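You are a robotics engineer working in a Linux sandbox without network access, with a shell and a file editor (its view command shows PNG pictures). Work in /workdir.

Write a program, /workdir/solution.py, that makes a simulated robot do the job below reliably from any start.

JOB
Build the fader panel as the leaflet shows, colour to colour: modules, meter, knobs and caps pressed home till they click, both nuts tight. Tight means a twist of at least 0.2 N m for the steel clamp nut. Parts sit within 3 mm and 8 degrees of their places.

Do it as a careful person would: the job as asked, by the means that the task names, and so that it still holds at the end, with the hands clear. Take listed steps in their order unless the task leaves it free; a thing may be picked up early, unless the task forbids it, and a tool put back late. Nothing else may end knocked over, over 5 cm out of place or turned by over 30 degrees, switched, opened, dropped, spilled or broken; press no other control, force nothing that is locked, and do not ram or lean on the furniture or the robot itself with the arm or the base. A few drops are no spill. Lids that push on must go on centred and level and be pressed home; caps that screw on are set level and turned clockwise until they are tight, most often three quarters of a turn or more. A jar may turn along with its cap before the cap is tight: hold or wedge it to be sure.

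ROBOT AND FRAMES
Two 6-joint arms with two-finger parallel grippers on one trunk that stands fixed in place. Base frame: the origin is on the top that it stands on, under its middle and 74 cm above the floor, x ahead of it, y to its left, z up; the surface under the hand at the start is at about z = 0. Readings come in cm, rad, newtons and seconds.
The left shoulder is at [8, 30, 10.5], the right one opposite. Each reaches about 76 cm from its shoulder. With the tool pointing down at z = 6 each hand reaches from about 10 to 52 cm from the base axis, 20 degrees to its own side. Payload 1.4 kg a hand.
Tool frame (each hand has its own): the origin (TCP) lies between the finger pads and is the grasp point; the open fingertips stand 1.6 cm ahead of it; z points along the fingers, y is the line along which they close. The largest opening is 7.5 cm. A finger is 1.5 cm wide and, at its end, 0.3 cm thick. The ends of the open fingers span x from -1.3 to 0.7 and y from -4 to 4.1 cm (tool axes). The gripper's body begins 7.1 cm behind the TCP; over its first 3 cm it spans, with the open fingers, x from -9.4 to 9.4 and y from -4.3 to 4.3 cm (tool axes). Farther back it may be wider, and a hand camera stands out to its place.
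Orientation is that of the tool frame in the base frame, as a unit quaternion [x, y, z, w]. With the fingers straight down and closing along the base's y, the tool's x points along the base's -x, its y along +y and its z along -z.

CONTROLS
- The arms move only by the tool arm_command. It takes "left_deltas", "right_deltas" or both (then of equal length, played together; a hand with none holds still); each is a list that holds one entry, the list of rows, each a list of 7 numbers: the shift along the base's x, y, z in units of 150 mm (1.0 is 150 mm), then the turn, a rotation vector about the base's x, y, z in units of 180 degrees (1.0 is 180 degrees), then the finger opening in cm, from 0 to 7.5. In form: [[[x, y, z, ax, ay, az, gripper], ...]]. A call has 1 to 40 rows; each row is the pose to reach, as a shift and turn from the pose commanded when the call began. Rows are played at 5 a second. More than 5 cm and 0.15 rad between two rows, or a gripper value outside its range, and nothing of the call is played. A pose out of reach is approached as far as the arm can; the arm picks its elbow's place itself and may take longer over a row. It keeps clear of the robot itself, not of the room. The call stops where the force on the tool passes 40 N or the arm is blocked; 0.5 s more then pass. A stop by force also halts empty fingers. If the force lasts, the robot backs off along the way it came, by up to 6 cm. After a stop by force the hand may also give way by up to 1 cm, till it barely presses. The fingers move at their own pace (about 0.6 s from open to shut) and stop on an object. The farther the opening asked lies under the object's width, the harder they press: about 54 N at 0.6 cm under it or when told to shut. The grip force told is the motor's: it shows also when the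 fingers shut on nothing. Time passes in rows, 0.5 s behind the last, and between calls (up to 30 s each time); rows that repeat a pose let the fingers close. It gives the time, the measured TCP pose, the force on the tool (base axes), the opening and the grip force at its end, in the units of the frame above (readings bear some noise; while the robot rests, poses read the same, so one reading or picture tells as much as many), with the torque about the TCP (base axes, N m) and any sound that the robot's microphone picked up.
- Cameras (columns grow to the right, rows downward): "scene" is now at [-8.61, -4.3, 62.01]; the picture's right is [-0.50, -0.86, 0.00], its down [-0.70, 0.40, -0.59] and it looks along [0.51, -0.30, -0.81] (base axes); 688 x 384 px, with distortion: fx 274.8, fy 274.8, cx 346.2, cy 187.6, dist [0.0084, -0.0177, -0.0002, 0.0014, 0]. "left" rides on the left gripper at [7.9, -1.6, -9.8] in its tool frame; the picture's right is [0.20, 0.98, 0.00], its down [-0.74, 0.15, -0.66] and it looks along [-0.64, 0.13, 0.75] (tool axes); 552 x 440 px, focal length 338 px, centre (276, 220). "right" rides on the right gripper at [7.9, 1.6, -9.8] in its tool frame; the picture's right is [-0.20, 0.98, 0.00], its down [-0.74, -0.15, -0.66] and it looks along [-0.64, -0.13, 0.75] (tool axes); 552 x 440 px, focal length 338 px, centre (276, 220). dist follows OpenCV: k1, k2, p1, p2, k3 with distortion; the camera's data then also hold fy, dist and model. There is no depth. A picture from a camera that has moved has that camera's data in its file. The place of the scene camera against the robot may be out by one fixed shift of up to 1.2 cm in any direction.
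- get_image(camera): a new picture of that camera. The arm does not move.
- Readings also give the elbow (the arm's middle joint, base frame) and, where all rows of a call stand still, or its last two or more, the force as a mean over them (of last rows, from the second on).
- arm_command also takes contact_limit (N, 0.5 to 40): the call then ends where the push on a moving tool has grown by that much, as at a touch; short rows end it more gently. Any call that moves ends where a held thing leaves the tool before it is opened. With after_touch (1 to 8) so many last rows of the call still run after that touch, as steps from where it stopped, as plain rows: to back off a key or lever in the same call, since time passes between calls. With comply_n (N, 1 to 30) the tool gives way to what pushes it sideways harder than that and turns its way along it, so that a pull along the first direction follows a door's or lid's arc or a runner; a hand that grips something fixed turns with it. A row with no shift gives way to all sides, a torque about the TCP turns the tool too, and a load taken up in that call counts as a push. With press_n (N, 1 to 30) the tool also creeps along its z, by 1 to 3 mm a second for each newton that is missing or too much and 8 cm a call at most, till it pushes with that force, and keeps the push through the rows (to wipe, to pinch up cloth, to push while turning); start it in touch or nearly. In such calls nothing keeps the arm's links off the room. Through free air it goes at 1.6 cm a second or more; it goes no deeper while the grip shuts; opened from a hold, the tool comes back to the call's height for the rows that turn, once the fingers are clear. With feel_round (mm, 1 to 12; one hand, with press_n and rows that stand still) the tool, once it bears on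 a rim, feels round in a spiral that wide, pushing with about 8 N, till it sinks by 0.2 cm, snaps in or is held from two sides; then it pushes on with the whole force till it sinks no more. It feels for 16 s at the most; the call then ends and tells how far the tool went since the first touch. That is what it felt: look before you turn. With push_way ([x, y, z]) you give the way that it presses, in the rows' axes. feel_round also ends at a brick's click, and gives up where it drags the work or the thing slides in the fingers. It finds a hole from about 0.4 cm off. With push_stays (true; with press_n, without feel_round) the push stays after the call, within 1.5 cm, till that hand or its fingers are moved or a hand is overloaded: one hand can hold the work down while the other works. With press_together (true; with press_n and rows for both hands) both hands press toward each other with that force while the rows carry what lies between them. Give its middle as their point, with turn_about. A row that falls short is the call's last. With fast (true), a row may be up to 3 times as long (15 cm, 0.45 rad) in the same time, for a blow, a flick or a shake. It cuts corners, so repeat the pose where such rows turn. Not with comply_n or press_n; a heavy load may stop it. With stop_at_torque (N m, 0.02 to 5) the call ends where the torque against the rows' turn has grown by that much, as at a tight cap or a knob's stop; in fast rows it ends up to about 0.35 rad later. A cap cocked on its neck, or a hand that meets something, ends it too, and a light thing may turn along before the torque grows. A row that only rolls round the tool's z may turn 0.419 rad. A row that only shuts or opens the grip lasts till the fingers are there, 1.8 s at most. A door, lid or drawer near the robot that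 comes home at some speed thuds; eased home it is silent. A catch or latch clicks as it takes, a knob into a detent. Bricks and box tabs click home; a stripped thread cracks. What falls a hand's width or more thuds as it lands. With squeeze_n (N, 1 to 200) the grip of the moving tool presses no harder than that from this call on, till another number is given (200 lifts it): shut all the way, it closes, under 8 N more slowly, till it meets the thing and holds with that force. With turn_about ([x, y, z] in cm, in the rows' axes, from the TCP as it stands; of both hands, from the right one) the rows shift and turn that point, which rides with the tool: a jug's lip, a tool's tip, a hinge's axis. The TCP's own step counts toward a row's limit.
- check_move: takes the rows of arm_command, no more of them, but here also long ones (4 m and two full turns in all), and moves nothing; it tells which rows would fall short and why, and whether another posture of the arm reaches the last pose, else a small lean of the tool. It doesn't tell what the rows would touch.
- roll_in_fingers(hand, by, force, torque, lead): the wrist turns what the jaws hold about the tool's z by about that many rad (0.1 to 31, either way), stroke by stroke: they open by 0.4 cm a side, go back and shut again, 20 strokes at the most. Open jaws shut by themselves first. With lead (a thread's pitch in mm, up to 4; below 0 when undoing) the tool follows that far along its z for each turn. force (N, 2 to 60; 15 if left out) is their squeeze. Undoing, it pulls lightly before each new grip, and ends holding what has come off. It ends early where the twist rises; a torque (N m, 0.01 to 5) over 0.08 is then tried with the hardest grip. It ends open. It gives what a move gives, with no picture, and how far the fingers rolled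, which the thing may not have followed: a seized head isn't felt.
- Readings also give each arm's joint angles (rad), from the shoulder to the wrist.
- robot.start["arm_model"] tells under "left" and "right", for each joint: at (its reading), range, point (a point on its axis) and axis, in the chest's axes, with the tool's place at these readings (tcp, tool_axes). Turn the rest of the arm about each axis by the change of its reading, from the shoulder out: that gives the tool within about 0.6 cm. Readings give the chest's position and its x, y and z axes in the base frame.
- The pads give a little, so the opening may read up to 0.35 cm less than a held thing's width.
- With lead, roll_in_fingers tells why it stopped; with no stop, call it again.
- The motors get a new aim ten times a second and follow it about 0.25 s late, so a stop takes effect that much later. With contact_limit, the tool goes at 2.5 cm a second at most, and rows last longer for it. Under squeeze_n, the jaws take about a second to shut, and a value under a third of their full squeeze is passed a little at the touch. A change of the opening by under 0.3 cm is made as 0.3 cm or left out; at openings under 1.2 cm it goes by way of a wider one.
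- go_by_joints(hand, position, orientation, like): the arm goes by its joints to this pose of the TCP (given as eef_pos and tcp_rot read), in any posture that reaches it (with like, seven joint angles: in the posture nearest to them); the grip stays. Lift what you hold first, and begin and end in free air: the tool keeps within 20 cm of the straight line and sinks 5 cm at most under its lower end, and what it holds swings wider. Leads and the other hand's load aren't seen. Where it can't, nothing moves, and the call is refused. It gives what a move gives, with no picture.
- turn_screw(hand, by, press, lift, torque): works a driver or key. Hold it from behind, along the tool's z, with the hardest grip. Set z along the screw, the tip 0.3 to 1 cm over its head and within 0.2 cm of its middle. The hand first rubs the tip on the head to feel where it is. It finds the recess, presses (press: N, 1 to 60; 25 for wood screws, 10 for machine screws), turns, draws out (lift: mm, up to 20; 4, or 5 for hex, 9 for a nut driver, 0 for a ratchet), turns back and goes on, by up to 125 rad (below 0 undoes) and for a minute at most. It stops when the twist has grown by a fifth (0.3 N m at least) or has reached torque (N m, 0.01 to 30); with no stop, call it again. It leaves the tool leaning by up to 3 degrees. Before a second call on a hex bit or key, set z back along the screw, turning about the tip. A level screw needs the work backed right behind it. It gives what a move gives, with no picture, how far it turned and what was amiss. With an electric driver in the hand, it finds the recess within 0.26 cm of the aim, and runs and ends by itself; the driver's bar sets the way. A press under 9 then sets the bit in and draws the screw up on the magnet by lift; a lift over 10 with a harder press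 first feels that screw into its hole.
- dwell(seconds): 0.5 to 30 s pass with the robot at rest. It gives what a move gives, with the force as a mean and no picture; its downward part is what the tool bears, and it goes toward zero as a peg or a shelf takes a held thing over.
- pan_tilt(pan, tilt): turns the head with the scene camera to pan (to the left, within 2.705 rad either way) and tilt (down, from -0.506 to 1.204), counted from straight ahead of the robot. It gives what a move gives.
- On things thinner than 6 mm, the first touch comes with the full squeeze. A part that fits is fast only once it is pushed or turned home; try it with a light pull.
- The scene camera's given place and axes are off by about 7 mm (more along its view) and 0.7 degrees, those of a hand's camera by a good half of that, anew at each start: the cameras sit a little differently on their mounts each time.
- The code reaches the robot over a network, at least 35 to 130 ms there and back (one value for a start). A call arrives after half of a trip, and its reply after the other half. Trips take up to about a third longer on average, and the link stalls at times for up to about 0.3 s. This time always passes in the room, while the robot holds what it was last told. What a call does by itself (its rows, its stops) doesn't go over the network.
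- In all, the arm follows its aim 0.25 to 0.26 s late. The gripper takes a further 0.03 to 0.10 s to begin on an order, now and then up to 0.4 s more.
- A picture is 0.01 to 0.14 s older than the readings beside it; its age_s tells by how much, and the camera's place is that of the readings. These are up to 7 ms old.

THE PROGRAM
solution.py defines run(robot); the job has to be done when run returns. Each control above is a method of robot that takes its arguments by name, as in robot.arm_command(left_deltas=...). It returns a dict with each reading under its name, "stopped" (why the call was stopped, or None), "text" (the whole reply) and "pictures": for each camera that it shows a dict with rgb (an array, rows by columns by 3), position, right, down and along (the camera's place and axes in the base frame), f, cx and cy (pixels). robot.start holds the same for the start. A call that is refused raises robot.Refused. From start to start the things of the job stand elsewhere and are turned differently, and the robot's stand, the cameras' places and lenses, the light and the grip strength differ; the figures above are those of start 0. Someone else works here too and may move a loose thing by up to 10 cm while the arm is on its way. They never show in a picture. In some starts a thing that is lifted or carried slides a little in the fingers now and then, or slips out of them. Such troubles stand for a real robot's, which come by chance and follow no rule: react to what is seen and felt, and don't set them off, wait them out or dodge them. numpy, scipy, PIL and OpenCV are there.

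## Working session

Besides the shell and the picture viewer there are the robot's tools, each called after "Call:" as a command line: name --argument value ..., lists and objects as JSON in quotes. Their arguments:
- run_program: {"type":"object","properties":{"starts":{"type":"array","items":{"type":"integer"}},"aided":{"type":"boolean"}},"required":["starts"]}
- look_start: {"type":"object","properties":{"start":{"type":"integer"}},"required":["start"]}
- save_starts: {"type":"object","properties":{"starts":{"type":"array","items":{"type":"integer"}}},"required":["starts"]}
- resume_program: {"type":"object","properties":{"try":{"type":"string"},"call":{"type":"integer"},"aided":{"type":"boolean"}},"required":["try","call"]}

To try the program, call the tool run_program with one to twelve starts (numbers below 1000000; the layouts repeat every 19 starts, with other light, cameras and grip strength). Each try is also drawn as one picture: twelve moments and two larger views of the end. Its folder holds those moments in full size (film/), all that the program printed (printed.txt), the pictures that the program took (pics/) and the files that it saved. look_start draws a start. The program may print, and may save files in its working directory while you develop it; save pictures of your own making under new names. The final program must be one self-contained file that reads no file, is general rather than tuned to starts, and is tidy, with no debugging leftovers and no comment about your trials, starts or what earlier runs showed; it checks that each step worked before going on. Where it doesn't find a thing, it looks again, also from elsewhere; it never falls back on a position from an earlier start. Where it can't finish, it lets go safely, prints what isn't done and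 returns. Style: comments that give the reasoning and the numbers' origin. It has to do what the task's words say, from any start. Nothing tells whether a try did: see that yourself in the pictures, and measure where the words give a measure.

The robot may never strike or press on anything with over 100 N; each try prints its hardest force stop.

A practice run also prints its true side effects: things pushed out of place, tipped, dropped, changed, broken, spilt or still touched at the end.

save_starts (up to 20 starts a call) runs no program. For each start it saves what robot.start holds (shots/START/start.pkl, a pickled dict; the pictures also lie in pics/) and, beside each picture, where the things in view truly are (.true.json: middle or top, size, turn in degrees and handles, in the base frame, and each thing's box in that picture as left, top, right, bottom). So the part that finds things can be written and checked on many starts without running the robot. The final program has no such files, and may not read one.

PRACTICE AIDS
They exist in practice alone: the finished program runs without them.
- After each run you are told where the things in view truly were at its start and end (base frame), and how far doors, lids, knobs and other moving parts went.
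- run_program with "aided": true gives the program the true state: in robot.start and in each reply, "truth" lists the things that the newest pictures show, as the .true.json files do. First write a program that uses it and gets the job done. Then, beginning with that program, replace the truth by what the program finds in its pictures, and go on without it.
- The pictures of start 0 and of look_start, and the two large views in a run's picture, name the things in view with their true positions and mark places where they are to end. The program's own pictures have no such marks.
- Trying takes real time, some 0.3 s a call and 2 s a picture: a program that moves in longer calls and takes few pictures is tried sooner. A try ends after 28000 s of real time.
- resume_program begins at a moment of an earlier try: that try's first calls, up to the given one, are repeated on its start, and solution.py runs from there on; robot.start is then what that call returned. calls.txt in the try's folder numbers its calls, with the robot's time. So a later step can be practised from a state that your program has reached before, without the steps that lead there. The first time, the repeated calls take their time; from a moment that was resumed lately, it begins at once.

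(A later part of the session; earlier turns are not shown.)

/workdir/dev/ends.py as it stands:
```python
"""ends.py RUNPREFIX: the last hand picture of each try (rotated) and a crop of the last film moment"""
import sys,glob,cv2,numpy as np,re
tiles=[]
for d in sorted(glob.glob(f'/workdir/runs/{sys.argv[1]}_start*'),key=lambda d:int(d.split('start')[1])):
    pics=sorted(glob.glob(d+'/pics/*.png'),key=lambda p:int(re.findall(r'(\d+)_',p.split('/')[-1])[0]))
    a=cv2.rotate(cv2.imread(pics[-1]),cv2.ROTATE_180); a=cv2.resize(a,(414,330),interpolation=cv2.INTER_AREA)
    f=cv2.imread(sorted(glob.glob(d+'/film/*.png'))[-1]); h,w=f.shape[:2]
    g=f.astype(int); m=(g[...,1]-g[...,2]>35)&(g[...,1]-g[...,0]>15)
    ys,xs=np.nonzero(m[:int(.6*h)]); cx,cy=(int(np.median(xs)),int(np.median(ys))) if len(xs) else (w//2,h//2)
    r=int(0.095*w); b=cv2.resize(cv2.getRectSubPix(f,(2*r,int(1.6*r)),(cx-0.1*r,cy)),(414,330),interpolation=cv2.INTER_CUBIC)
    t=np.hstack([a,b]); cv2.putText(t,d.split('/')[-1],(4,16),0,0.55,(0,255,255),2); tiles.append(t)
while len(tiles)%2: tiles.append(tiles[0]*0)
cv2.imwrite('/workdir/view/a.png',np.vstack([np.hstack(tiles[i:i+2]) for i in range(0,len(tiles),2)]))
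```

View /workdir/view/a.png

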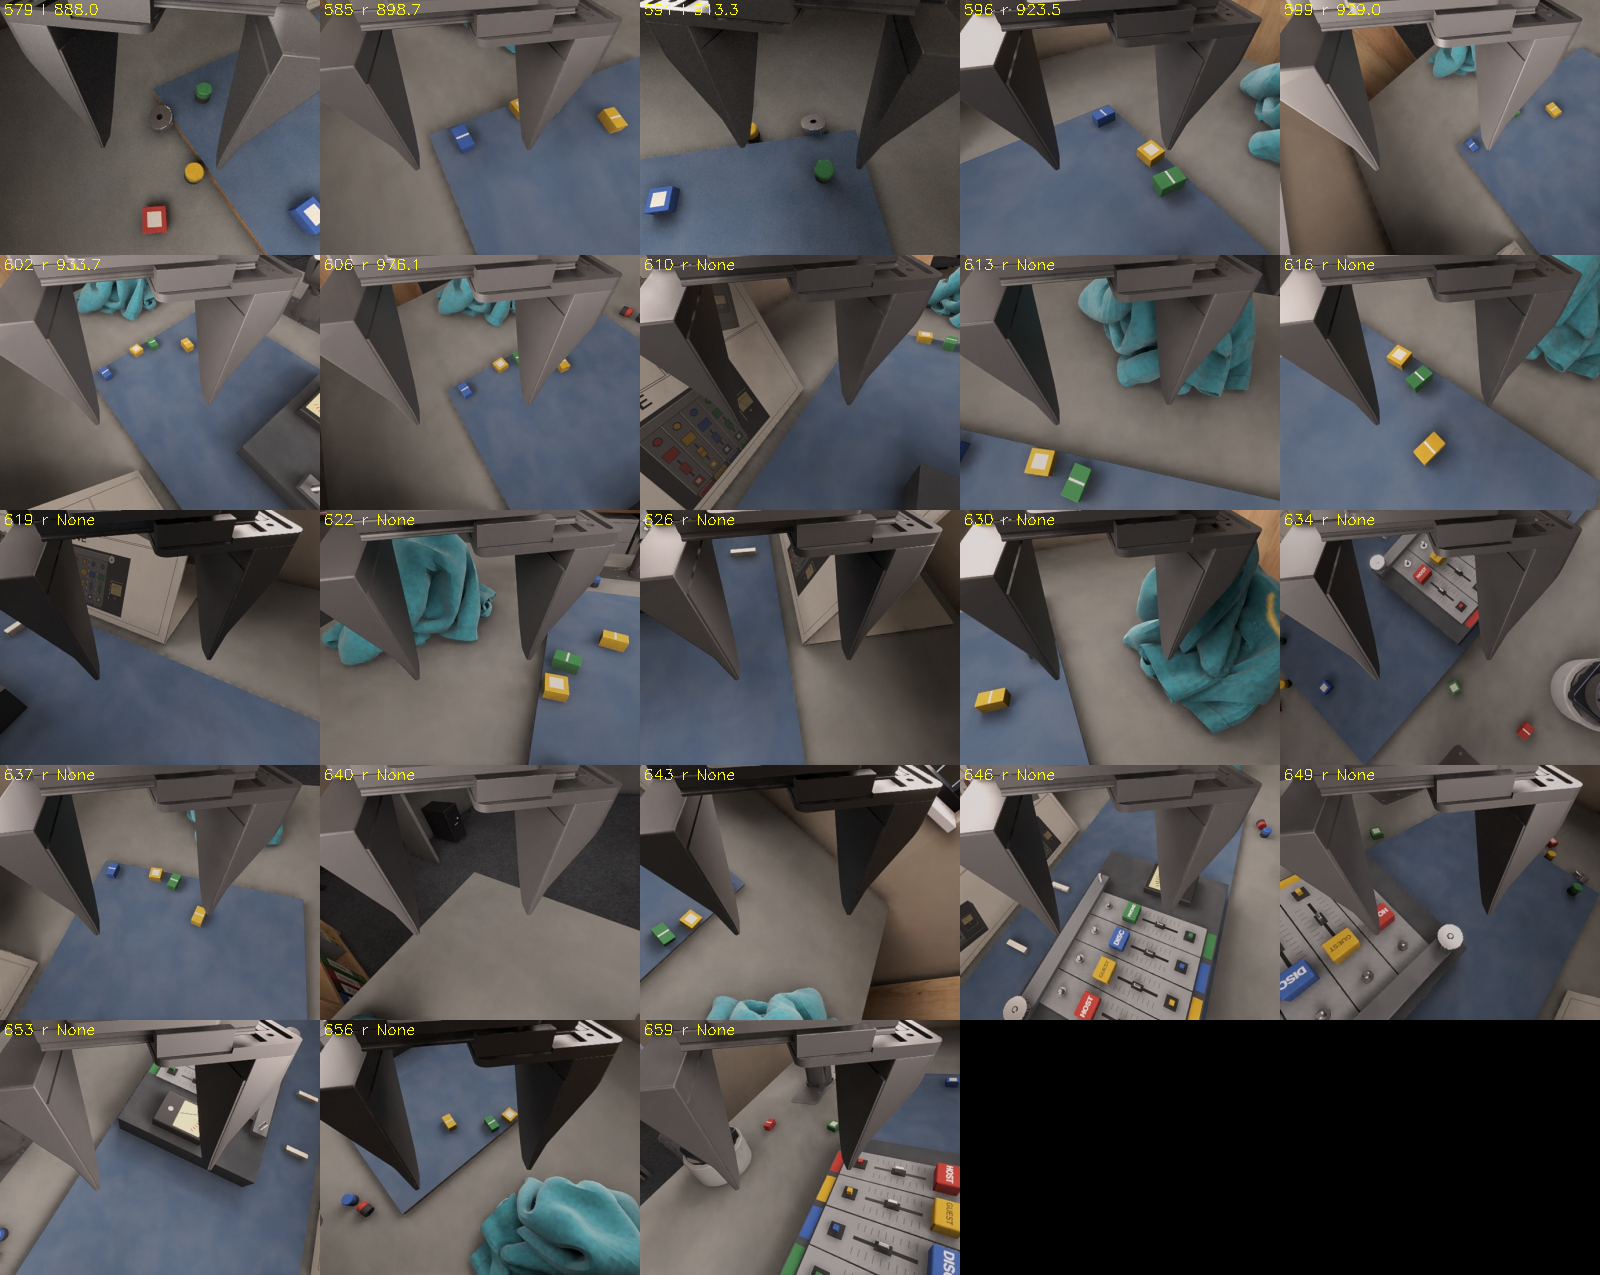

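View /workdir/runs/048_start65/film.png

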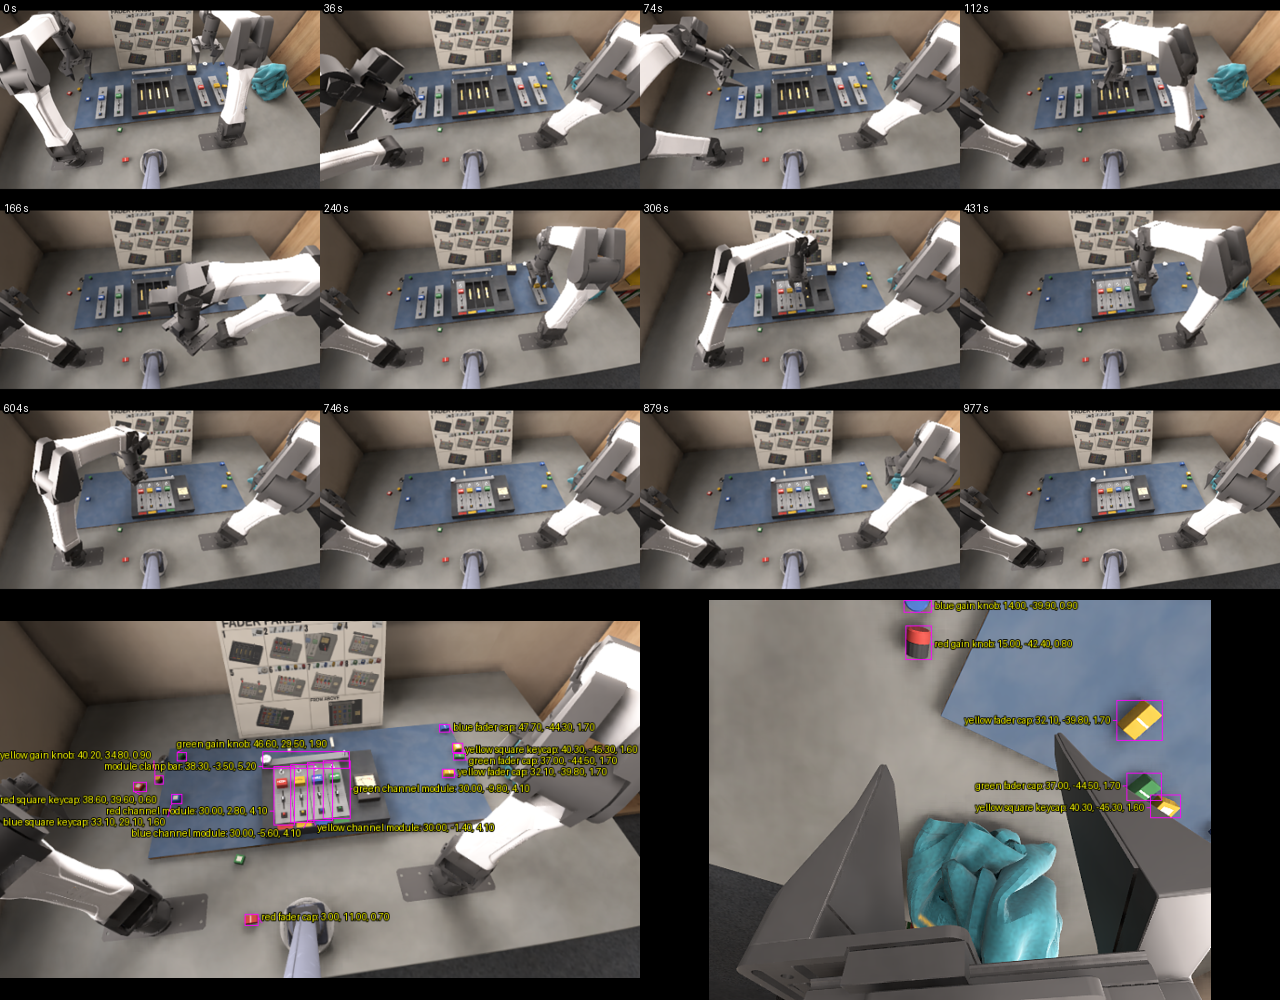

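```bash
cd /workdir; python dev/ends.py 048; ls runs | tail -10; wc -l solution.py; cmp solution.py dev/built_047.py
```

```text
047_start62
047_start63
048_start64
048_start65
048_start66
048_start67
048_start68
048_start69
048_start70
048_start71
3161 solution.py
```

View /workdir/view/a.png

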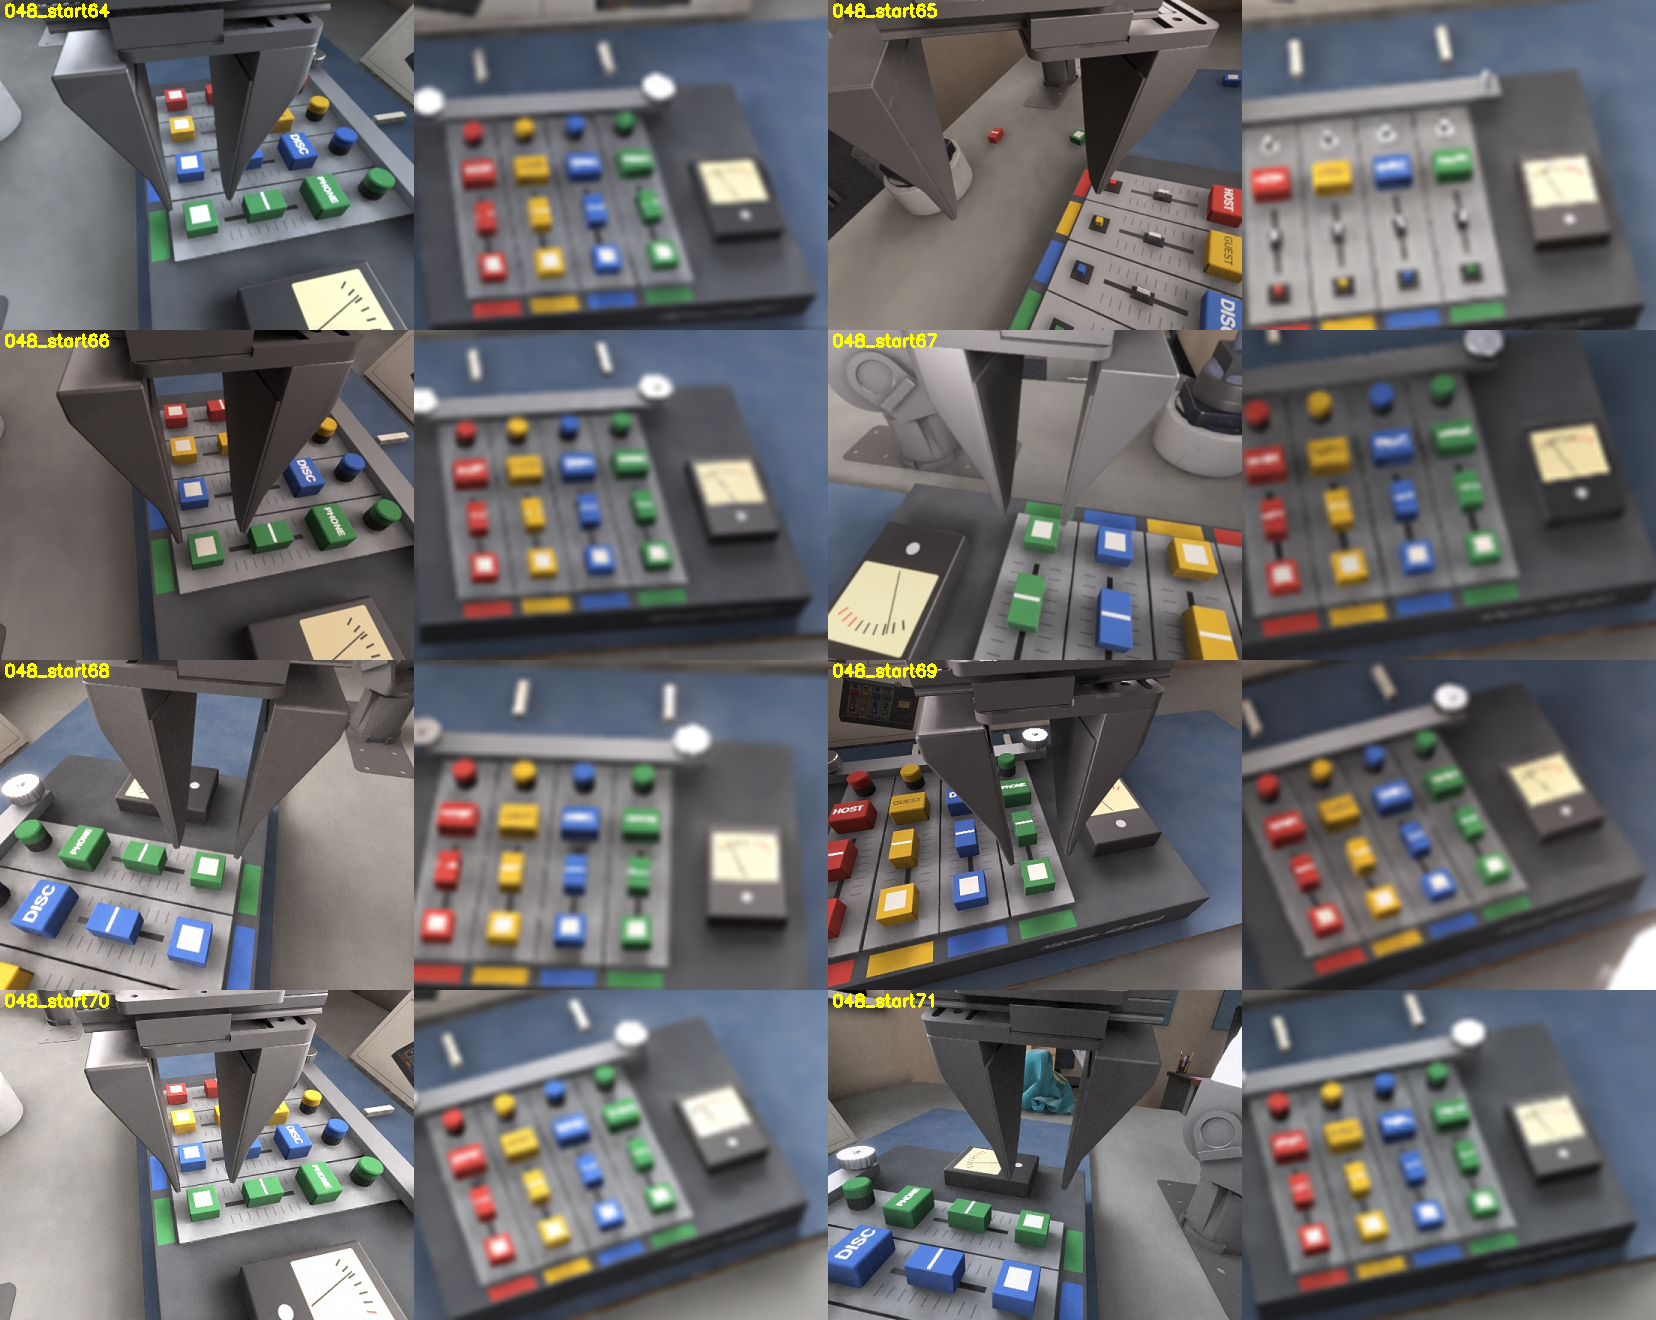

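```bash
cd /workdir; cat runs/048_start65/printed.txt; cat src/i_hands.py
```

```text
Trying again: the meter has left the fingers
Trying again: the nut isn't seen in the fingers
Not laid down yet: the nut has left the fingers
Trying again: no view of that place
Trying again: no view of that place
Trying again: no view of that place
Trying again: no view of that place
Trying again: no view of that place
Trying again: no view of that place
Trying again: no view of that place
Trying again: no view of that place
Trying again: no view of that place
Trying again: no view of that place
Stopped: the leaflet's next step can't be begun
Not done: nut, red knob, yellow knob, blue knob, green knob, red fader cap, yellow fader cap, blue fader cap, green fader cap, red keycap, yellow keycap, blue keycap, green keycap, tightening the nuts
from h_look import *

# ---------------------------------------------------------------------------
# Taking parts and laying them down.
# ---------------------------------------------------------------------------


class Hands(Scout):
    HOVER = 3.0  # the hand leaves straight upward by this much

    def __init__(self, robot):
        super().__init__(robot)
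        self.farther = {}  # for each hand and kind, the corrections of the parts that went home

    def approach(self, kind, colour, home):
        """Brings a hand over a part, until the look from there confirms the plan."""
        arm, picture, second_looks = None, None, 0
        for attempt in range(9):
            thing = self.find(kind, colour, home)
            move = self.planner.plan(thing, home)
            say(' plan', thing, thing.middle, round(np.degrees(np.arccos(np.clip(thing.pose[2, 2], -1, 1)))), round(thing.doubt, 2), thing.sure, move and (move.arm.hand, move.direct, round(move.cost, 1), round(np.degrees(np.arccos(-move.pick[2, 2]))), move.opening))  # DEV
            fresh = picture in thing.views[:1]
            if move is None and second_looks > 2:
                break
            if move is None or fresh and not thing.sure and second_looks < 2:
                arm, picture, second_looks = None, self.inspect(thing.middle, thing.views), second_looks + 1
                continue
            shift, twist = np.linalg.norm(gap(move.arm.tool, move.arm.model.tool(move.hover)).reshape(2, 3), axis=1)
            there = arm is move.arm and shift < 1.5 and twist < 0.35
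            if there and fresh:
                return thing, move
            if there:
                self.planner.failed.append(move)
                arm = None
                continue
            # If each look changes the plan, the same arm's last one has to do.
            settled = fresh and arm is move.arm and attempt >= 5
            arm = move.arm
            try:
                self.travel(arm, move.hover, move.opening)
            except Trouble:
                self.planner.failed += [move, move]
                raise
            if settled:
                return thing, move
            picture = self.study(arm)
        self.shunned.append(thing.middle)
        raise Trouble(f"no sure way to take the {thing}")

    def take(self, kind, colour, home):
        thing, move = self.approach(kind, colour, home)
        arm = move.arm
        arm.grip = move.opening
        self.glide(arm, shifted(move.pick, -2.0 * move.down), move.pick)
        arm.settle(move.pick, (0.15, 0.15, 0.1), 1.5 * DEG, tries=3)
        say(' at pick', gap(move.pick, arm.tool)[:3], arm.force)  # DEV
        self.bench.forget(thing)
        if np.linalg.norm(gap(move.pick, arm.tool)[:3]) < 0.5:
            hold = inverse(arm.tool) @ move.held
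            arm.set_grip(0, squeeze_n=200)
            say(' gripped', arm.opening, move.width)  # DEV
            # The pads give by about a millimetre.
            if abs(arm.opening - move.width + 0.08) < 0.3:
                arm.load = Load(thing, hold, move, np.median(self.farther.get((arm.hand, kind), [0.0])))
                self.rise(arm, self.HOVER, -move.down)
                self.watch(arm)
                return arm
        self.let_go(arm, move.opening, -move.down)
        self.planner.failed.append(move)
        self.bench.leads.append((thing.middle, colour or kind))
        raise Trouble(f"the fingers didn't get the {thing} as planned")

    def watch(self, arm, pressing=False):
        """A look that has to show the load in the fingers."""
        self.verify(arm)
        picture = self.look(arm, pressing)
        if not picture.shows_load:
            raise Trouble(f"the {arm.load.thing} isn't seen in the fingers")
        return picture

    def let_go(self, arm, opening, way=EZ):
        arm.load = None
        arm.relax()
        arm.set_grip(opening)
        self.rise(arm, self.HOVER, way)

    def lay_down(self, arm, home):
        """Lays the load on a free place, turned as far upright as the hand can."""
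        load = arm.load
        for _ in range(4):
            found = self.planner.set_down(arm, load.thing, inverse(load.hold), load.width, home)
            if found is None:
                break
            T = found[1] @ load.hold
            self.travel(arm, raised(arm, arm.model.readings(found[1]), self.HOVER))
            self.study(arm)
            moved = np.linalg.norm(gap(T, found[1] @ load.hold).reshape(2, 3), axis=1) > (0.4, 0.1)
            points = apply(T, load.thing.kind.points)
            if not moved.any() and Obstacles(self.bench.solids()).clearance(points) > 0.8:
                say(' lay down at', apply(T, load.thing.kind.middle), round(np.degrees(np.arccos(np.clip(T[2, 2], -1, 1)))), round(found[0], 1))  # DEV
                return self.release_at(arm, T @ inverse(load.hold), self.bench.ground(points).max())
        self.put_back(arm)

    def put_back(self, arm):
        """Returns the load to where it was taken from."""
        load, move = arm.load, arm.load.origin
        self.travel(arm, move.hover)
        sunk = load.thing.level - apply(move.pick, load.points)[:, 2].min()
        say(' put back', sunk)  # DEV
        self.release_at(arm, shifted(move.pick, max(sunk, 0) * EZ), load.thing.level, -move.down)

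    def release_at(self, arm, goal, level, way=EZ):
        load = arm.load
        T = goal @ load.hold
        # Commanded 2 mm too deep, the soft arm sets it down with about 2 N.
        self.glide(arm, shifted(goal, 1.5 * way), shifted(goal, -0.2 * EZ), free=False)
        self.let_go(arm, load.width + RELEASE + 0.6, way)
        self.bench.things.append(fallen(load.thing, T, level))
        self.study(arm)

    def free_hands(self, home):
        """After trouble: gets whatever is held safely out of the fingers."""
        for arm in self.arms:
            for way in (lambda: self.lay_down(arm, home), lambda: self.put_back(arm), lambda: self.put_back(arm)):
                if arm.load:
                    try:
                        way()
                    except Trouble as trouble:
                        say('TROUBLE in freeing', trouble)  # DEV
                        print("Not laid down yet:", trouble)
```

```bash
cd /workdir; cat src/h_look.py
```

```text
from g_grasp import *
from base import say  # DEV

# ---------------------------------------------------------------------------
# Getting about and looking round.
# ---------------------------------------------------------------------------


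class Trouble(Exception):
    """A step went wrong in a way that a new try may mend."""


class Load:
    """A thing in the fingers. hold is its pose in the tool's frame, and origin the move that took it.

    One camera tells its distance only by its size, to a millimetre or two; farther is the
    correction along the line of sight that contacts at known heights have shown.
    """

    def __init__(self, thing, hold, origin, farther):
        self.thing, self.origin, self.width, self.farther = thing, origin, origin.width, farther
        # The pads centre it and turn its nearest axis along the way they close.
        across = hold[1, :3]
        k = np.argmax(np.abs(across))
        R = hold[:3, :3] if thing.kind.turns == 24 and k < 2 else (
            rotation(np.cross(hold[:3, k] * np.sign(across[k]), EY)) @ hold[:3, :3])
        self.point = min((grip[0] for grip in thing.kind.grips), key=lambda p: np.linalg.norm(apply(hold, p)))
        self.hold = pose(apply(hold, self.point) * (1, 0, 1) - R @ self.point, R)
        self.gripped = self.seen = self.hold
        self.expect(self.hold, (0.25, 0.04, 0.15), (0.7, 2.5, 0.7))
        self.clearest = 0.8  # the best support that its fits have had

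    def scatter_of(self, hold, shift, degrees):
        return spread(pose(apply(hold, self.point)), shift, np.array(degrees) * DEG)

    def expect(self, hold, shift, degrees):
        self.usual, self.scatter = hold, self.scatter_of(hold, shift, degrees)

    @property
    def points(self):
        return apply(self.hold, self.thing.kind.points)

    @property
    def firm(self):
        """Whether it still sits between the pads about as it was gripped."""
        slid = (apply(self.hold, self.point) - apply(self.gripped, self.point))[2]
        return slid < 0.45 and angle_between(self.hold[:3, 2], self.gripped[:3, 2]) < 15 * DEG

    def see(self, picture, mount, pressing):
        """Measures the hold. False if the thing isn't seen in the fingers."""
        back, shape, first = inverse(mount), self.thing.shape, self.seen is self.gripped
        sight = unit(apply(back @ self.seen, self.point))

        def fitted(hold, scatter, tries):
            return best_fit(picture, shape, back @ hold, carried(back, scatter), (), tries, self.clearest - 0.1)

        def moved(fit):
            # Only a shift across the view counts: a thing's apparent size changes with the light.
            return np.linalg.norm(np.cross(apply(fit.T, self.point), sight)) > (0.35 if first else 0.14)

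        # Edges in the background may lead a search astray, so the last hold is followed up as well.
        kept = Fit(picture, shape, back @ self.usual, carried(back, self.scatter), (), back @ self.seen, False)
        fit = plain = max(kept, fitted(self.usual, self.scatter, 2), key=lambda f: f.support * f.count)
        if moved(fit) or fit.support < self.clearest - 0.1:
            # One camera can't tell a slide from a shift across its view, but things slide downwards.
            down = unit(-(picture.camera @ back)[2, :3] * (1, 0, 1))
            scatter = self.scatter_of(self.seen, (0.08 + 0.07 * first, 0.04, 0.08), (1, 3, 1))
            scatter[:3, :3] += 0.25 * np.outer(down, down)
            slid = fitted(shifted(self.seen, 0.3 * down), scatter, 5)
            if moved(slid) and slid.support > fit.support + (-0.05 if moved(fit) else 0.1):
                fit = slid
        # A touch may have swung it about the line between the pads. But while it is
        # pressed into its place, that place hides some of its edges.
        pivot, least = pose(apply(self.seen, self.point)), (10 if self.thing.kind.small else 2) * DEG
        for angle in (0, 20, -20, 40, -40, 60, -60, 80, -80):
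            if fit.support < self.clearest - (0.45 if pressing else 0.3):
                hold = pivot @ turn(angle * DEG * EY) @ inverse(pivot) @ self.seen
                swung = fitted(hold, self.scatter_of(hold, (0.4, 0.05, 0.3), (2, 9, 2)), 2)
                if swung.support > fit.support + 0.13 and angle_between(swung.T[:3, 2], plain.T[:3, 2]) > least:
                    fit = swung
        self.support = fit.support  # DEV
        if fit.support < (0.5 if moved(fit) else 0.4):
            return False
        self.seen, self.clearest = mount @ fit.T, max(self.clearest, fit.support)
        self.hold = mount @ shifted(fit.T, self.farther * sight)
        if fit is not plain:
            self.expect(self.seen, (0.15, 0.04, 0.12), (0.7, 2.5, 0.7))
            say('   refit', round(plain.support, 2))  # DEV
        return True

    def turn_over(self):
        """Notes that a nut is the other way up than was thought."""
        self.gripped = self.seen = self.hold = self.hold @ NUT_OVER
        self.expect(self.hold, (0.15, 0.04, 0.15), (0.7, 2.5, 0.7))

    def touches(self, picture, T, height):
        """Learns from a picture that showed it at T while it bore on something of known height."""
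        sight = unit(apply(T, self.point) - picture.camera[:3, 3])
        self.farther = float(np.clip(self.farther + 0.8 * (height - T[2, 3]) / sight[2], -0.3, 0.3))


class Scout:
    """Both arms, the bench, and all that it takes to know where things are."""

    # Half a module's length round each thing may be in the way after someone has moved it,
    # so long ways keep above the tallest of them.
    CLUTTER = box_solid((-100, -150, 0), (150, 150, MAT + 4.2))

    def __init__(self, robot):
        self.robot = robot
        self.arms = [Arm(robot, hand) for hand in ("left", "right")]
        self.random = np.random.default_rng(0)
        self.bench, self.planner, self.views = None, None, {}
        self.shunned = []  # places of parts for which no way was found

    # -- Moving ---------------------------------------------------------------

    def surroundings(self, arm):
        """The solids in an arm's way, and those that it keeps out of on long ways."""
        other = next(a for a in self.arms if a is not arm)
        studs = box_solid((-10.2, -17.2, 0), (10.2, 11.2, STUD_TOP)).moved(self.bench.console)
        return self.bench.room + self.bench.solids() + arm_solids(other), [self.CLUTTER, studs]

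    def obstacles(self, arm):
        return Obstacles(sum(self.surroundings(arm), []))

    def verify(self, arm):
        """Raises Trouble if the last move was stopped or the load has gone."""
        if arm.load and arm.opening < arm.load.width - 0.6:
            self.lose(arm)
        if arm.reply["stopped"]:
            raise Trouble(f"the {arm.hand} arm was stopped: {arm.reply['stopped']}")

    def lose(self, arm):
        thing, arm.load = arm.load.thing, None
        below = arm.tool[:3, 3] * (1, 1, 0) + MAT * EZ
        if min(solid.clearance(below + EZ) for solid in self.bench.frame.solids) < 2:
            below[2] = PANEL
        self.bench.last_seen[thing.kind, thing.colour] = below
        self.bench.leads.append((below, thing.colour or thing.kind))
        raise Trouble(f"the {thing} has left the fingers")

    def travel(self, arm, q, opening=None):
        """Takes an arm to joint readings by a free way, after the other one has made room."""
        for other in self.arms:
            if other is not arm and not other.parked:
                self.park(other)
        self.drive(arm, q, arm.grip if opening is None else opening)

    def drive(self, arm, q, opening):
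        # A way that was barred is tried again higher up.
        for least in (0, 2, 4):
            legs = plan_way(arm, q, opening, *self.surroundings(arm), least)
            if legs is None:
                raise Trouble(f"no free way for the {arm.hand} arm")
            arm.parked = False
            if opening > arm.opening and legs[0] and guard_room(arm.chain, arm.here, opening) < 2:
                # There is no room to open the fingers before the hand has risen.
                arm.cruise(legs[:1])
                self.verify(arm)
                legs = legs[1:]
            arm.grip = opening
            arm.cruise(legs)
            self.verify(arm)
            if np.abs(arm.q - q).max() < 0.07:
                return
            say('  fell short', arm.q - q)  # DEV
        raise Trouble(f"the {arm.hand} arm doesn't get there")

    def glide(self, arm, *goals, free=True):
        """Moves the tool along straight lines, the last at 2 cm a second: it may end in a touch."""
        path, origin = [], arm.tool
        for goal in goals:
            part, origin = arm.line(goal, 0.45 if goal is goals[-1] else 1.5, origin), goal
            if part is None:
                raise Trouble(f"beyond the {arm.hand} arm's reach")
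            path += part
        arm.follow(path, free=free)
        self.verify(arm)

    def rise(self, arm, height, way=EZ):
        arm.follow([raised(arm, arm.here, h, way) for h in np.linspace(0, height, int(height) + 2)[1:]])
        self.verify(arm)

    def park(self, arm):
        """Folds an arm high on its own side, as far out as the wall allows."""
        outward, obstacles = np.sign(arm.chain.foot[1]) * arm.chain.sign[0], self.obstacles(arm)
        for heading in (50, 35, 20, 5):
            q = np.array([outward * heading * DEG, -0.11, 1.87, 1.38, np.pi / 2, 0])
            if obstacles.room(arm, q, OPEN) >= 3:
                break
        self.drive(arm, q, arm.grip)
        arm.parked = True

    # -- Taking pictures ------------------------------------------------------

    def look(self, arm, pressing=False):
        """A picture of the hand's camera, placed by the console where that is in view."""
        model, bench = arm.model, self.bench
        model.drift = np.eye(4)
        picture = arm.picture()
        if arm.load:
            picture.shows_load = arm.load.see(picture, model.mount, pressing)
            picture.blockers += [s.moved(inverse(model.mount) @ arm.load.hold) for s in arm.load.thing.shape.solids]
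        T, covariance = model.prior(picture.state, bench.console)
        if pressing:
            # The joints give behind their encoders.
            covariance = covariance + spread(inverse(model.mount), 0.35, 1.0 * DEG)
        screens = [solid.moved(inverse(picture.camera)) for thing in bench.loose() for solid in thing.solids]
        fit = best_fit(picture, bench.built, T, covariance, screens, tries=6 if len(model.sightings) < 8 else 2)
        sound = not pressing and fit.support > 0.6
        if fit.support < 0.62 and fit.count > 100 and len(model.sightings) >= 8:
            # Now and then the joints come to rest a centimetre off their readings.
            covariance = covariance + spread(inverse(model.mount), 0.7, 1.3 * DEG)
            wide = best_fit(picture, bench.built, T, covariance, screens, tries=3)
            if wide.support > fit.support + 0.12:
                fit, sound = wide, False
                say('   wide')  # DEV
        picture.anchored = fit.support > (0.6 if len(model.sightings) < 8 else 0.5) and fit.count > 60
        if picture.anchored:
            miss = gap(picture.camera @ inverse(model.mount), bench.console @ inverse(model.mount @ fit.T))  # DEV
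            say('   look', arm.hand, round(fit.support, 2), fit.count, round(fit.strain, 1), miss[:3], miss[3:] / DEG, *(('load', round(arm.load.support, 2), apply(arm.load.hold, arm.load.point), gap(arm.load.usual, arm.load.hold)[3:] / DEG) if arm.load else ()))  # DEV
            if sound and (fit.strain < 7 or len(model.sightings) < 12):
                model.learn(picture.state, bench.console, fit)
            picture.camera = bench.console @ inverse(fit.T)
            model.drift = picture.camera @ inverse(arm.tool @ model.mount)
        else:  # DEV
            say('   look', arm.hand, 'free', round(fit.support, 2), fit.count, *(('load', round(arm.load.support, 2), apply(arm.load.hold, arm.load.point), gap(arm.load.usual, arm.load.hold)[3:] / DEG) if arm.load else ()))  # DEV
        return picture

    def study(self, arm):
        picture = self.look(arm)
        self.bench.notice(picture)
        return picture

    def locate_console(self):
        """Finds the console with the scene camera, turning the head if it has to."""
        data, (pan, tilt) = self.robot.start["pictures"]["scene"], self.robot.start["head pan, tilt"]
        for turn_by in (0, 0, 0.4, -0.4, 0.8):
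            picture = Picture(data)
            console = find_console(picture)
            if console is not None:
                self.bench = Bench(console, find_leaflet(picture, console))
                self.planner = Planner(self.bench, self.arms)
                return
            self.robot.pan_tilt(pan=pan + turn_by, tilt=tilt)
            data = self.robot.get_image(camera="scene")["pictures"]["scene"]
        raise Trouble("the console isn't in sight")

    def aimed_at(self, arm, point, distances, count):
        """Random readings with which the camera looks at a point from such a distance; the sight lines."""
        near, far = distances
        yaw, tilt, distance = self.random.uniform((-np.pi, -0.25, near), (np.pi, 0.5, far), (count, 3)).T
        R = Rotation.from_euler("ZY", np.c_[yaw, -tilt]).as_matrix() @ DOWN
        sight = R @ arm.model.mount[:3, 2] * distance[:, None]
        q = arm.model.rough_readings(pose(point - sight - R @ arm.model.mount[:3, 3], R))
        good = arm.chain.leeway(q) > 0.07
        return q[good], sight[good]

    def see_fingers(self, arm):
        """The fingers show how the camera sits on the hand."""
        picture = arm.picture()
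        picture.blockers = []
        fit = best_fit(picture, finger_shape(arm.hand, arm.opening), *arm.model.prior(None, np.eye(4)))
        say('   fingers', arm.opening, round(fit.support, 2))  # DEV
        if fit.support > 0.5:
            arm.model.learn(None, np.eye(4), fit)

    def calibrate(self, arm):
        """Looks at the console from the postures that tell most about the arm's errors."""
        console, model, obstacles = self.bench.console, arm.model, self.obstacles(arm)
        self.see_fingers(arm)
        views = []
        for distances in ((19, 30), (25, 45)):
            if len(views) < 30:
                readings, sights = self.aimed_at(arm, apply(console, (0, -2, DECK)), distances, 300)
                views += [(q, np.linalg.norm(sight)) for q, sight in zip(readings[:70], sights)
                          if obstacles.room(arm, q, OPEN) > 1.5]

        def gain(view):
            q, distance = view
            _, J, scatter = model.expect((q, np.sign(q - arm.q)), console)
            ratio = np.linalg.solve(scatter * (distance / 20) ** 2, J @ model.covariance @ J.T)
            learnt = np.linalg.slogdet(np.eye(6) + ratio)[1]
            # The first view is a plain one that shows the whole console.
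            return learnt - (3 * abs(q[5]) + abs(distance - 27) if not done else 0)

        done = 0
        for _ in range(min(12, len(views))):
            q, _ = views.pop(int(np.argmax([gain(view) for view in views])))
            try:
                self.travel(arm, q, (OPEN, 5, 3, 1.8, OPEN)[done])
            except Trouble:
                continue
            if self.look(arm).anchored:
                model.drift, done = np.eye(4), done + 1
                if done == 5:
                    say('calibrated', arm.hand, gap(model.design, model.mount)[:3], model.value[:6] / DEG, model.value[6:9])  # DEV
                    return
                if done > 1:
                    self.see_fingers(arm)
        raise Trouble(f"the {arm.hand} camera doesn't find the console")

    def overviews(self, arm):
        """Postures high over the table, each with the cells of the bench's grid that it shows well."""
        if arm not in self.views:
            cells, obstacles, lens = self.bench.cells, self.obstacles(arm), arm.picture()
            screens, views = self.bench.room[2:] + self.bench.frame.solids, []
            # The hand points down, more or less, at any heading and roll.
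            low, high = (-1.8, -0.4, 0.8, 0.9, 1.0, -1.95), (1.8, 0.7, 2.1, 1.48, 2.15, 1.95)
            for q in self.random.uniform(low, high, (1200, 6)):
                T = arm.model.tool(q)
                if len(views) < 350 and 9 < T[2, 3] < 30 and T[2, 2] < -0.6 and obstacles.room(arm, q, OPEN) > 2:
                    lens.camera = T @ arm.model.mount
                    sight = cells - lens.camera[:3, 3]
                    distance = np.linalg.norm(sight, axis=1)
                    shown = (distance < 43) & (-sight[:, 2] > 0.6 * distance) & lens.inside(lens.pixel(cells), 18)
                    shown[shown] = lens.shows(cells[shown], screens, 0.5)
                    views.append((q, shown))
            self.views[arm] = views
        return self.views[arm]

    def sweep(self, arm, interest, least, until=lambda: False):
        """Takes the overviews that show most of the interesting cells, whose interest then fades."""
        views = self.overviews(arm)
        for _ in range(10):
            worth = [interest @ shown - 2 * np.abs(q - arm.q).max() for q, shown in views]
            q, shown = views[int(np.argmax(worth))]
            if until() or (interest * (interest > 0.2)) @ shown < least:
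                return
            del views[int(np.argmax(worth))]
            try:
                self.travel(arm, q, OPEN)
            except Trouble:
                continue
            self.study(arm)
            interest[shown] *= 0.1

    def survey(self):
        self.locate_console()
        bench = self.bench
        for arm in self.arms:
            self.park(arm)
        # Parts are laid out on the board and round it.
        interest = 1.0 * bench.over((-34, 24, -51, 52), bench.cells)
        for arm in self.arms:
            self.calibrate(arm)
            # Each arm's errors tell a little about where the robot truly stands against the console.
            base = sum(a.model.value[Calibration.FOOT][:2] for a in self.arms) * 0.4
            bench.room = room_solids(bench.console, bench.leaflet, flat_pose(*base, 0))
            share = np.where(bench.cells[:, 1] * arm.chain.foot[1] > 0, 1, 0.15 if arm is self.arms[0] else 1)
            mine = interest * share
            self.sweep(arm, mine, 5)
            interest = mine / share
        say('survey', [(str(t), t.middle.round(1).tolist(), round(t.doubt, 2)) for t in bench.things])  # DEV

    def inspect(self, point, earlier=()):
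        return self.study(self.view(point, earlier))

    def view(self, point, earlier=()):
        """Brings a camera near a point, on another side than the earlier pictures were. Returns its arm."""
        options = []
        for arm in self.arms:
            readings, sights = self.aimed_at(arm, point, (16, 34), 600)
            costs = 0.25 * np.linalg.norm(sights, axis=1) + 0.3 * np.abs(readings - arm.q).max(axis=1) + arm.parked
            costs += 15 * arm.chain.overbend(readings)
            for picture in earlier:
                costs += 6 * np.maximum(unit(sights) @ unit(point - picture.camera[:3, 3]) - 0.6, 0)
            options += [(cost, arm, q, sight) for cost, q, sight in zip(costs, readings, sights)]
        screens = Obstacles(self.bench.room[1:] + [s for s in self.bench.solids() if s.clearance(point) > 0.7])
        obstacles = {arm: self.obstacles(arm) for arm in self.arms}
        for _, arm, q, sight in sorted(options, key=lambda option: option[0])[:200]:
            line = point + 0.5 * EZ - np.linspace(0.05, 0.8, 25)[:, None] * sight
            if screens.clearance(line) > 0.3 and obstacles[arm].room(arm, q, OPEN) > 0.5:
                self.travel(arm, q, OPEN)
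                return arm
        raise Trouble("no view of that place")

    def find(self, kind, colour, home):
        """A loose part of this kind. One that couldn't be taken is only chosen again if there is no other."""
        bench = self.bench

        def known():
            return [thing for thing in bench.all_of(kind, colour) if not thing.seated
                    and all(np.linalg.norm(thing.middle - point) > 2 for point in self.shunned)]

        bench.missed, tried = (kind, colour, home), []
        for round_ in range(3):
            if not known():
                self.follow_signs(kind, colour, known, tried)
            if not known():
                self.comb(None if round_ else bench.last_seen.get((kind, colour)), known)
                self.shunned = self.shunned if known() else []
        self.follow_signs(kind, colour, known, tried)
        bench.missed = None
        if not known():
            raise Trouble(f"the {colour + ' ' if colour else ''}{kind.name} is nowhere to be seen")
        return known()[0]

    def follow_signs(self, kind, colour, until, tried):
        """Looks closely, from up to three sides, at the places where there are signs of a part."""
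        bench, last = self.bench, self.bench.last_seen.get((kind, colour))

        def earlier(point):
            return [picture for place, picture in tried if np.linalg.norm(point - place) < 3]

        for _ in range(12):
            # A cap of that colour may have been taken for another kind.
            signs = [(t.middle, t.views) for t in bench.loose() if t.kind in CAPS and t.colour == colour
                     and kind in CAPS and (not t.sure or t.doubt > 0.3 or len(bench.all_of(t.kind, colour)) > 1)]
            signs = [(point, []) for point, what in bench.leads[::-1] if what in (kind, colour or kind)
                     and all(np.linalg.norm((point - t.middle)[:2]) > 2 for t in bench.loose())] + signs
            signs = [sign for sign in signs if len(earlier(sign[0])) < 3]
            if until() or not signs:
                return
            point, views = min(signs, key=lambda sign: len(earlier(sign[0])) + (
                0 if last is None else min(1.5, np.linalg.norm(sign[0] - last) / 10)))
            say(' inspect', point)  # DEV
            try:
                tried.append((point, self.inspect(point, views + [picture for picture in earlier(point) if picture])))
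            except Trouble:
                tried += [(point, None)] * 2

    def comb(self, last, until):
        """Looks all over the bench, or round the place where a part was last seen."""
        cells = self.bench.cells
        # Who moves a thing leaves it within 10 cm.
        interest = np.ones(len(cells)) if last is None else 3.0 * (np.linalg.norm((cells - last)[:, :2], axis=1) < 14)
        say(' sweep', last)  # DEV
        middle = np.average(cells, axis=0, weights=interest + 1e-9)
        for arm in sorted(self.arms, key=lambda a: np.linalg.norm(middle - a.chain.foot)):
            self.sweep(arm, interest, 4, until)
```

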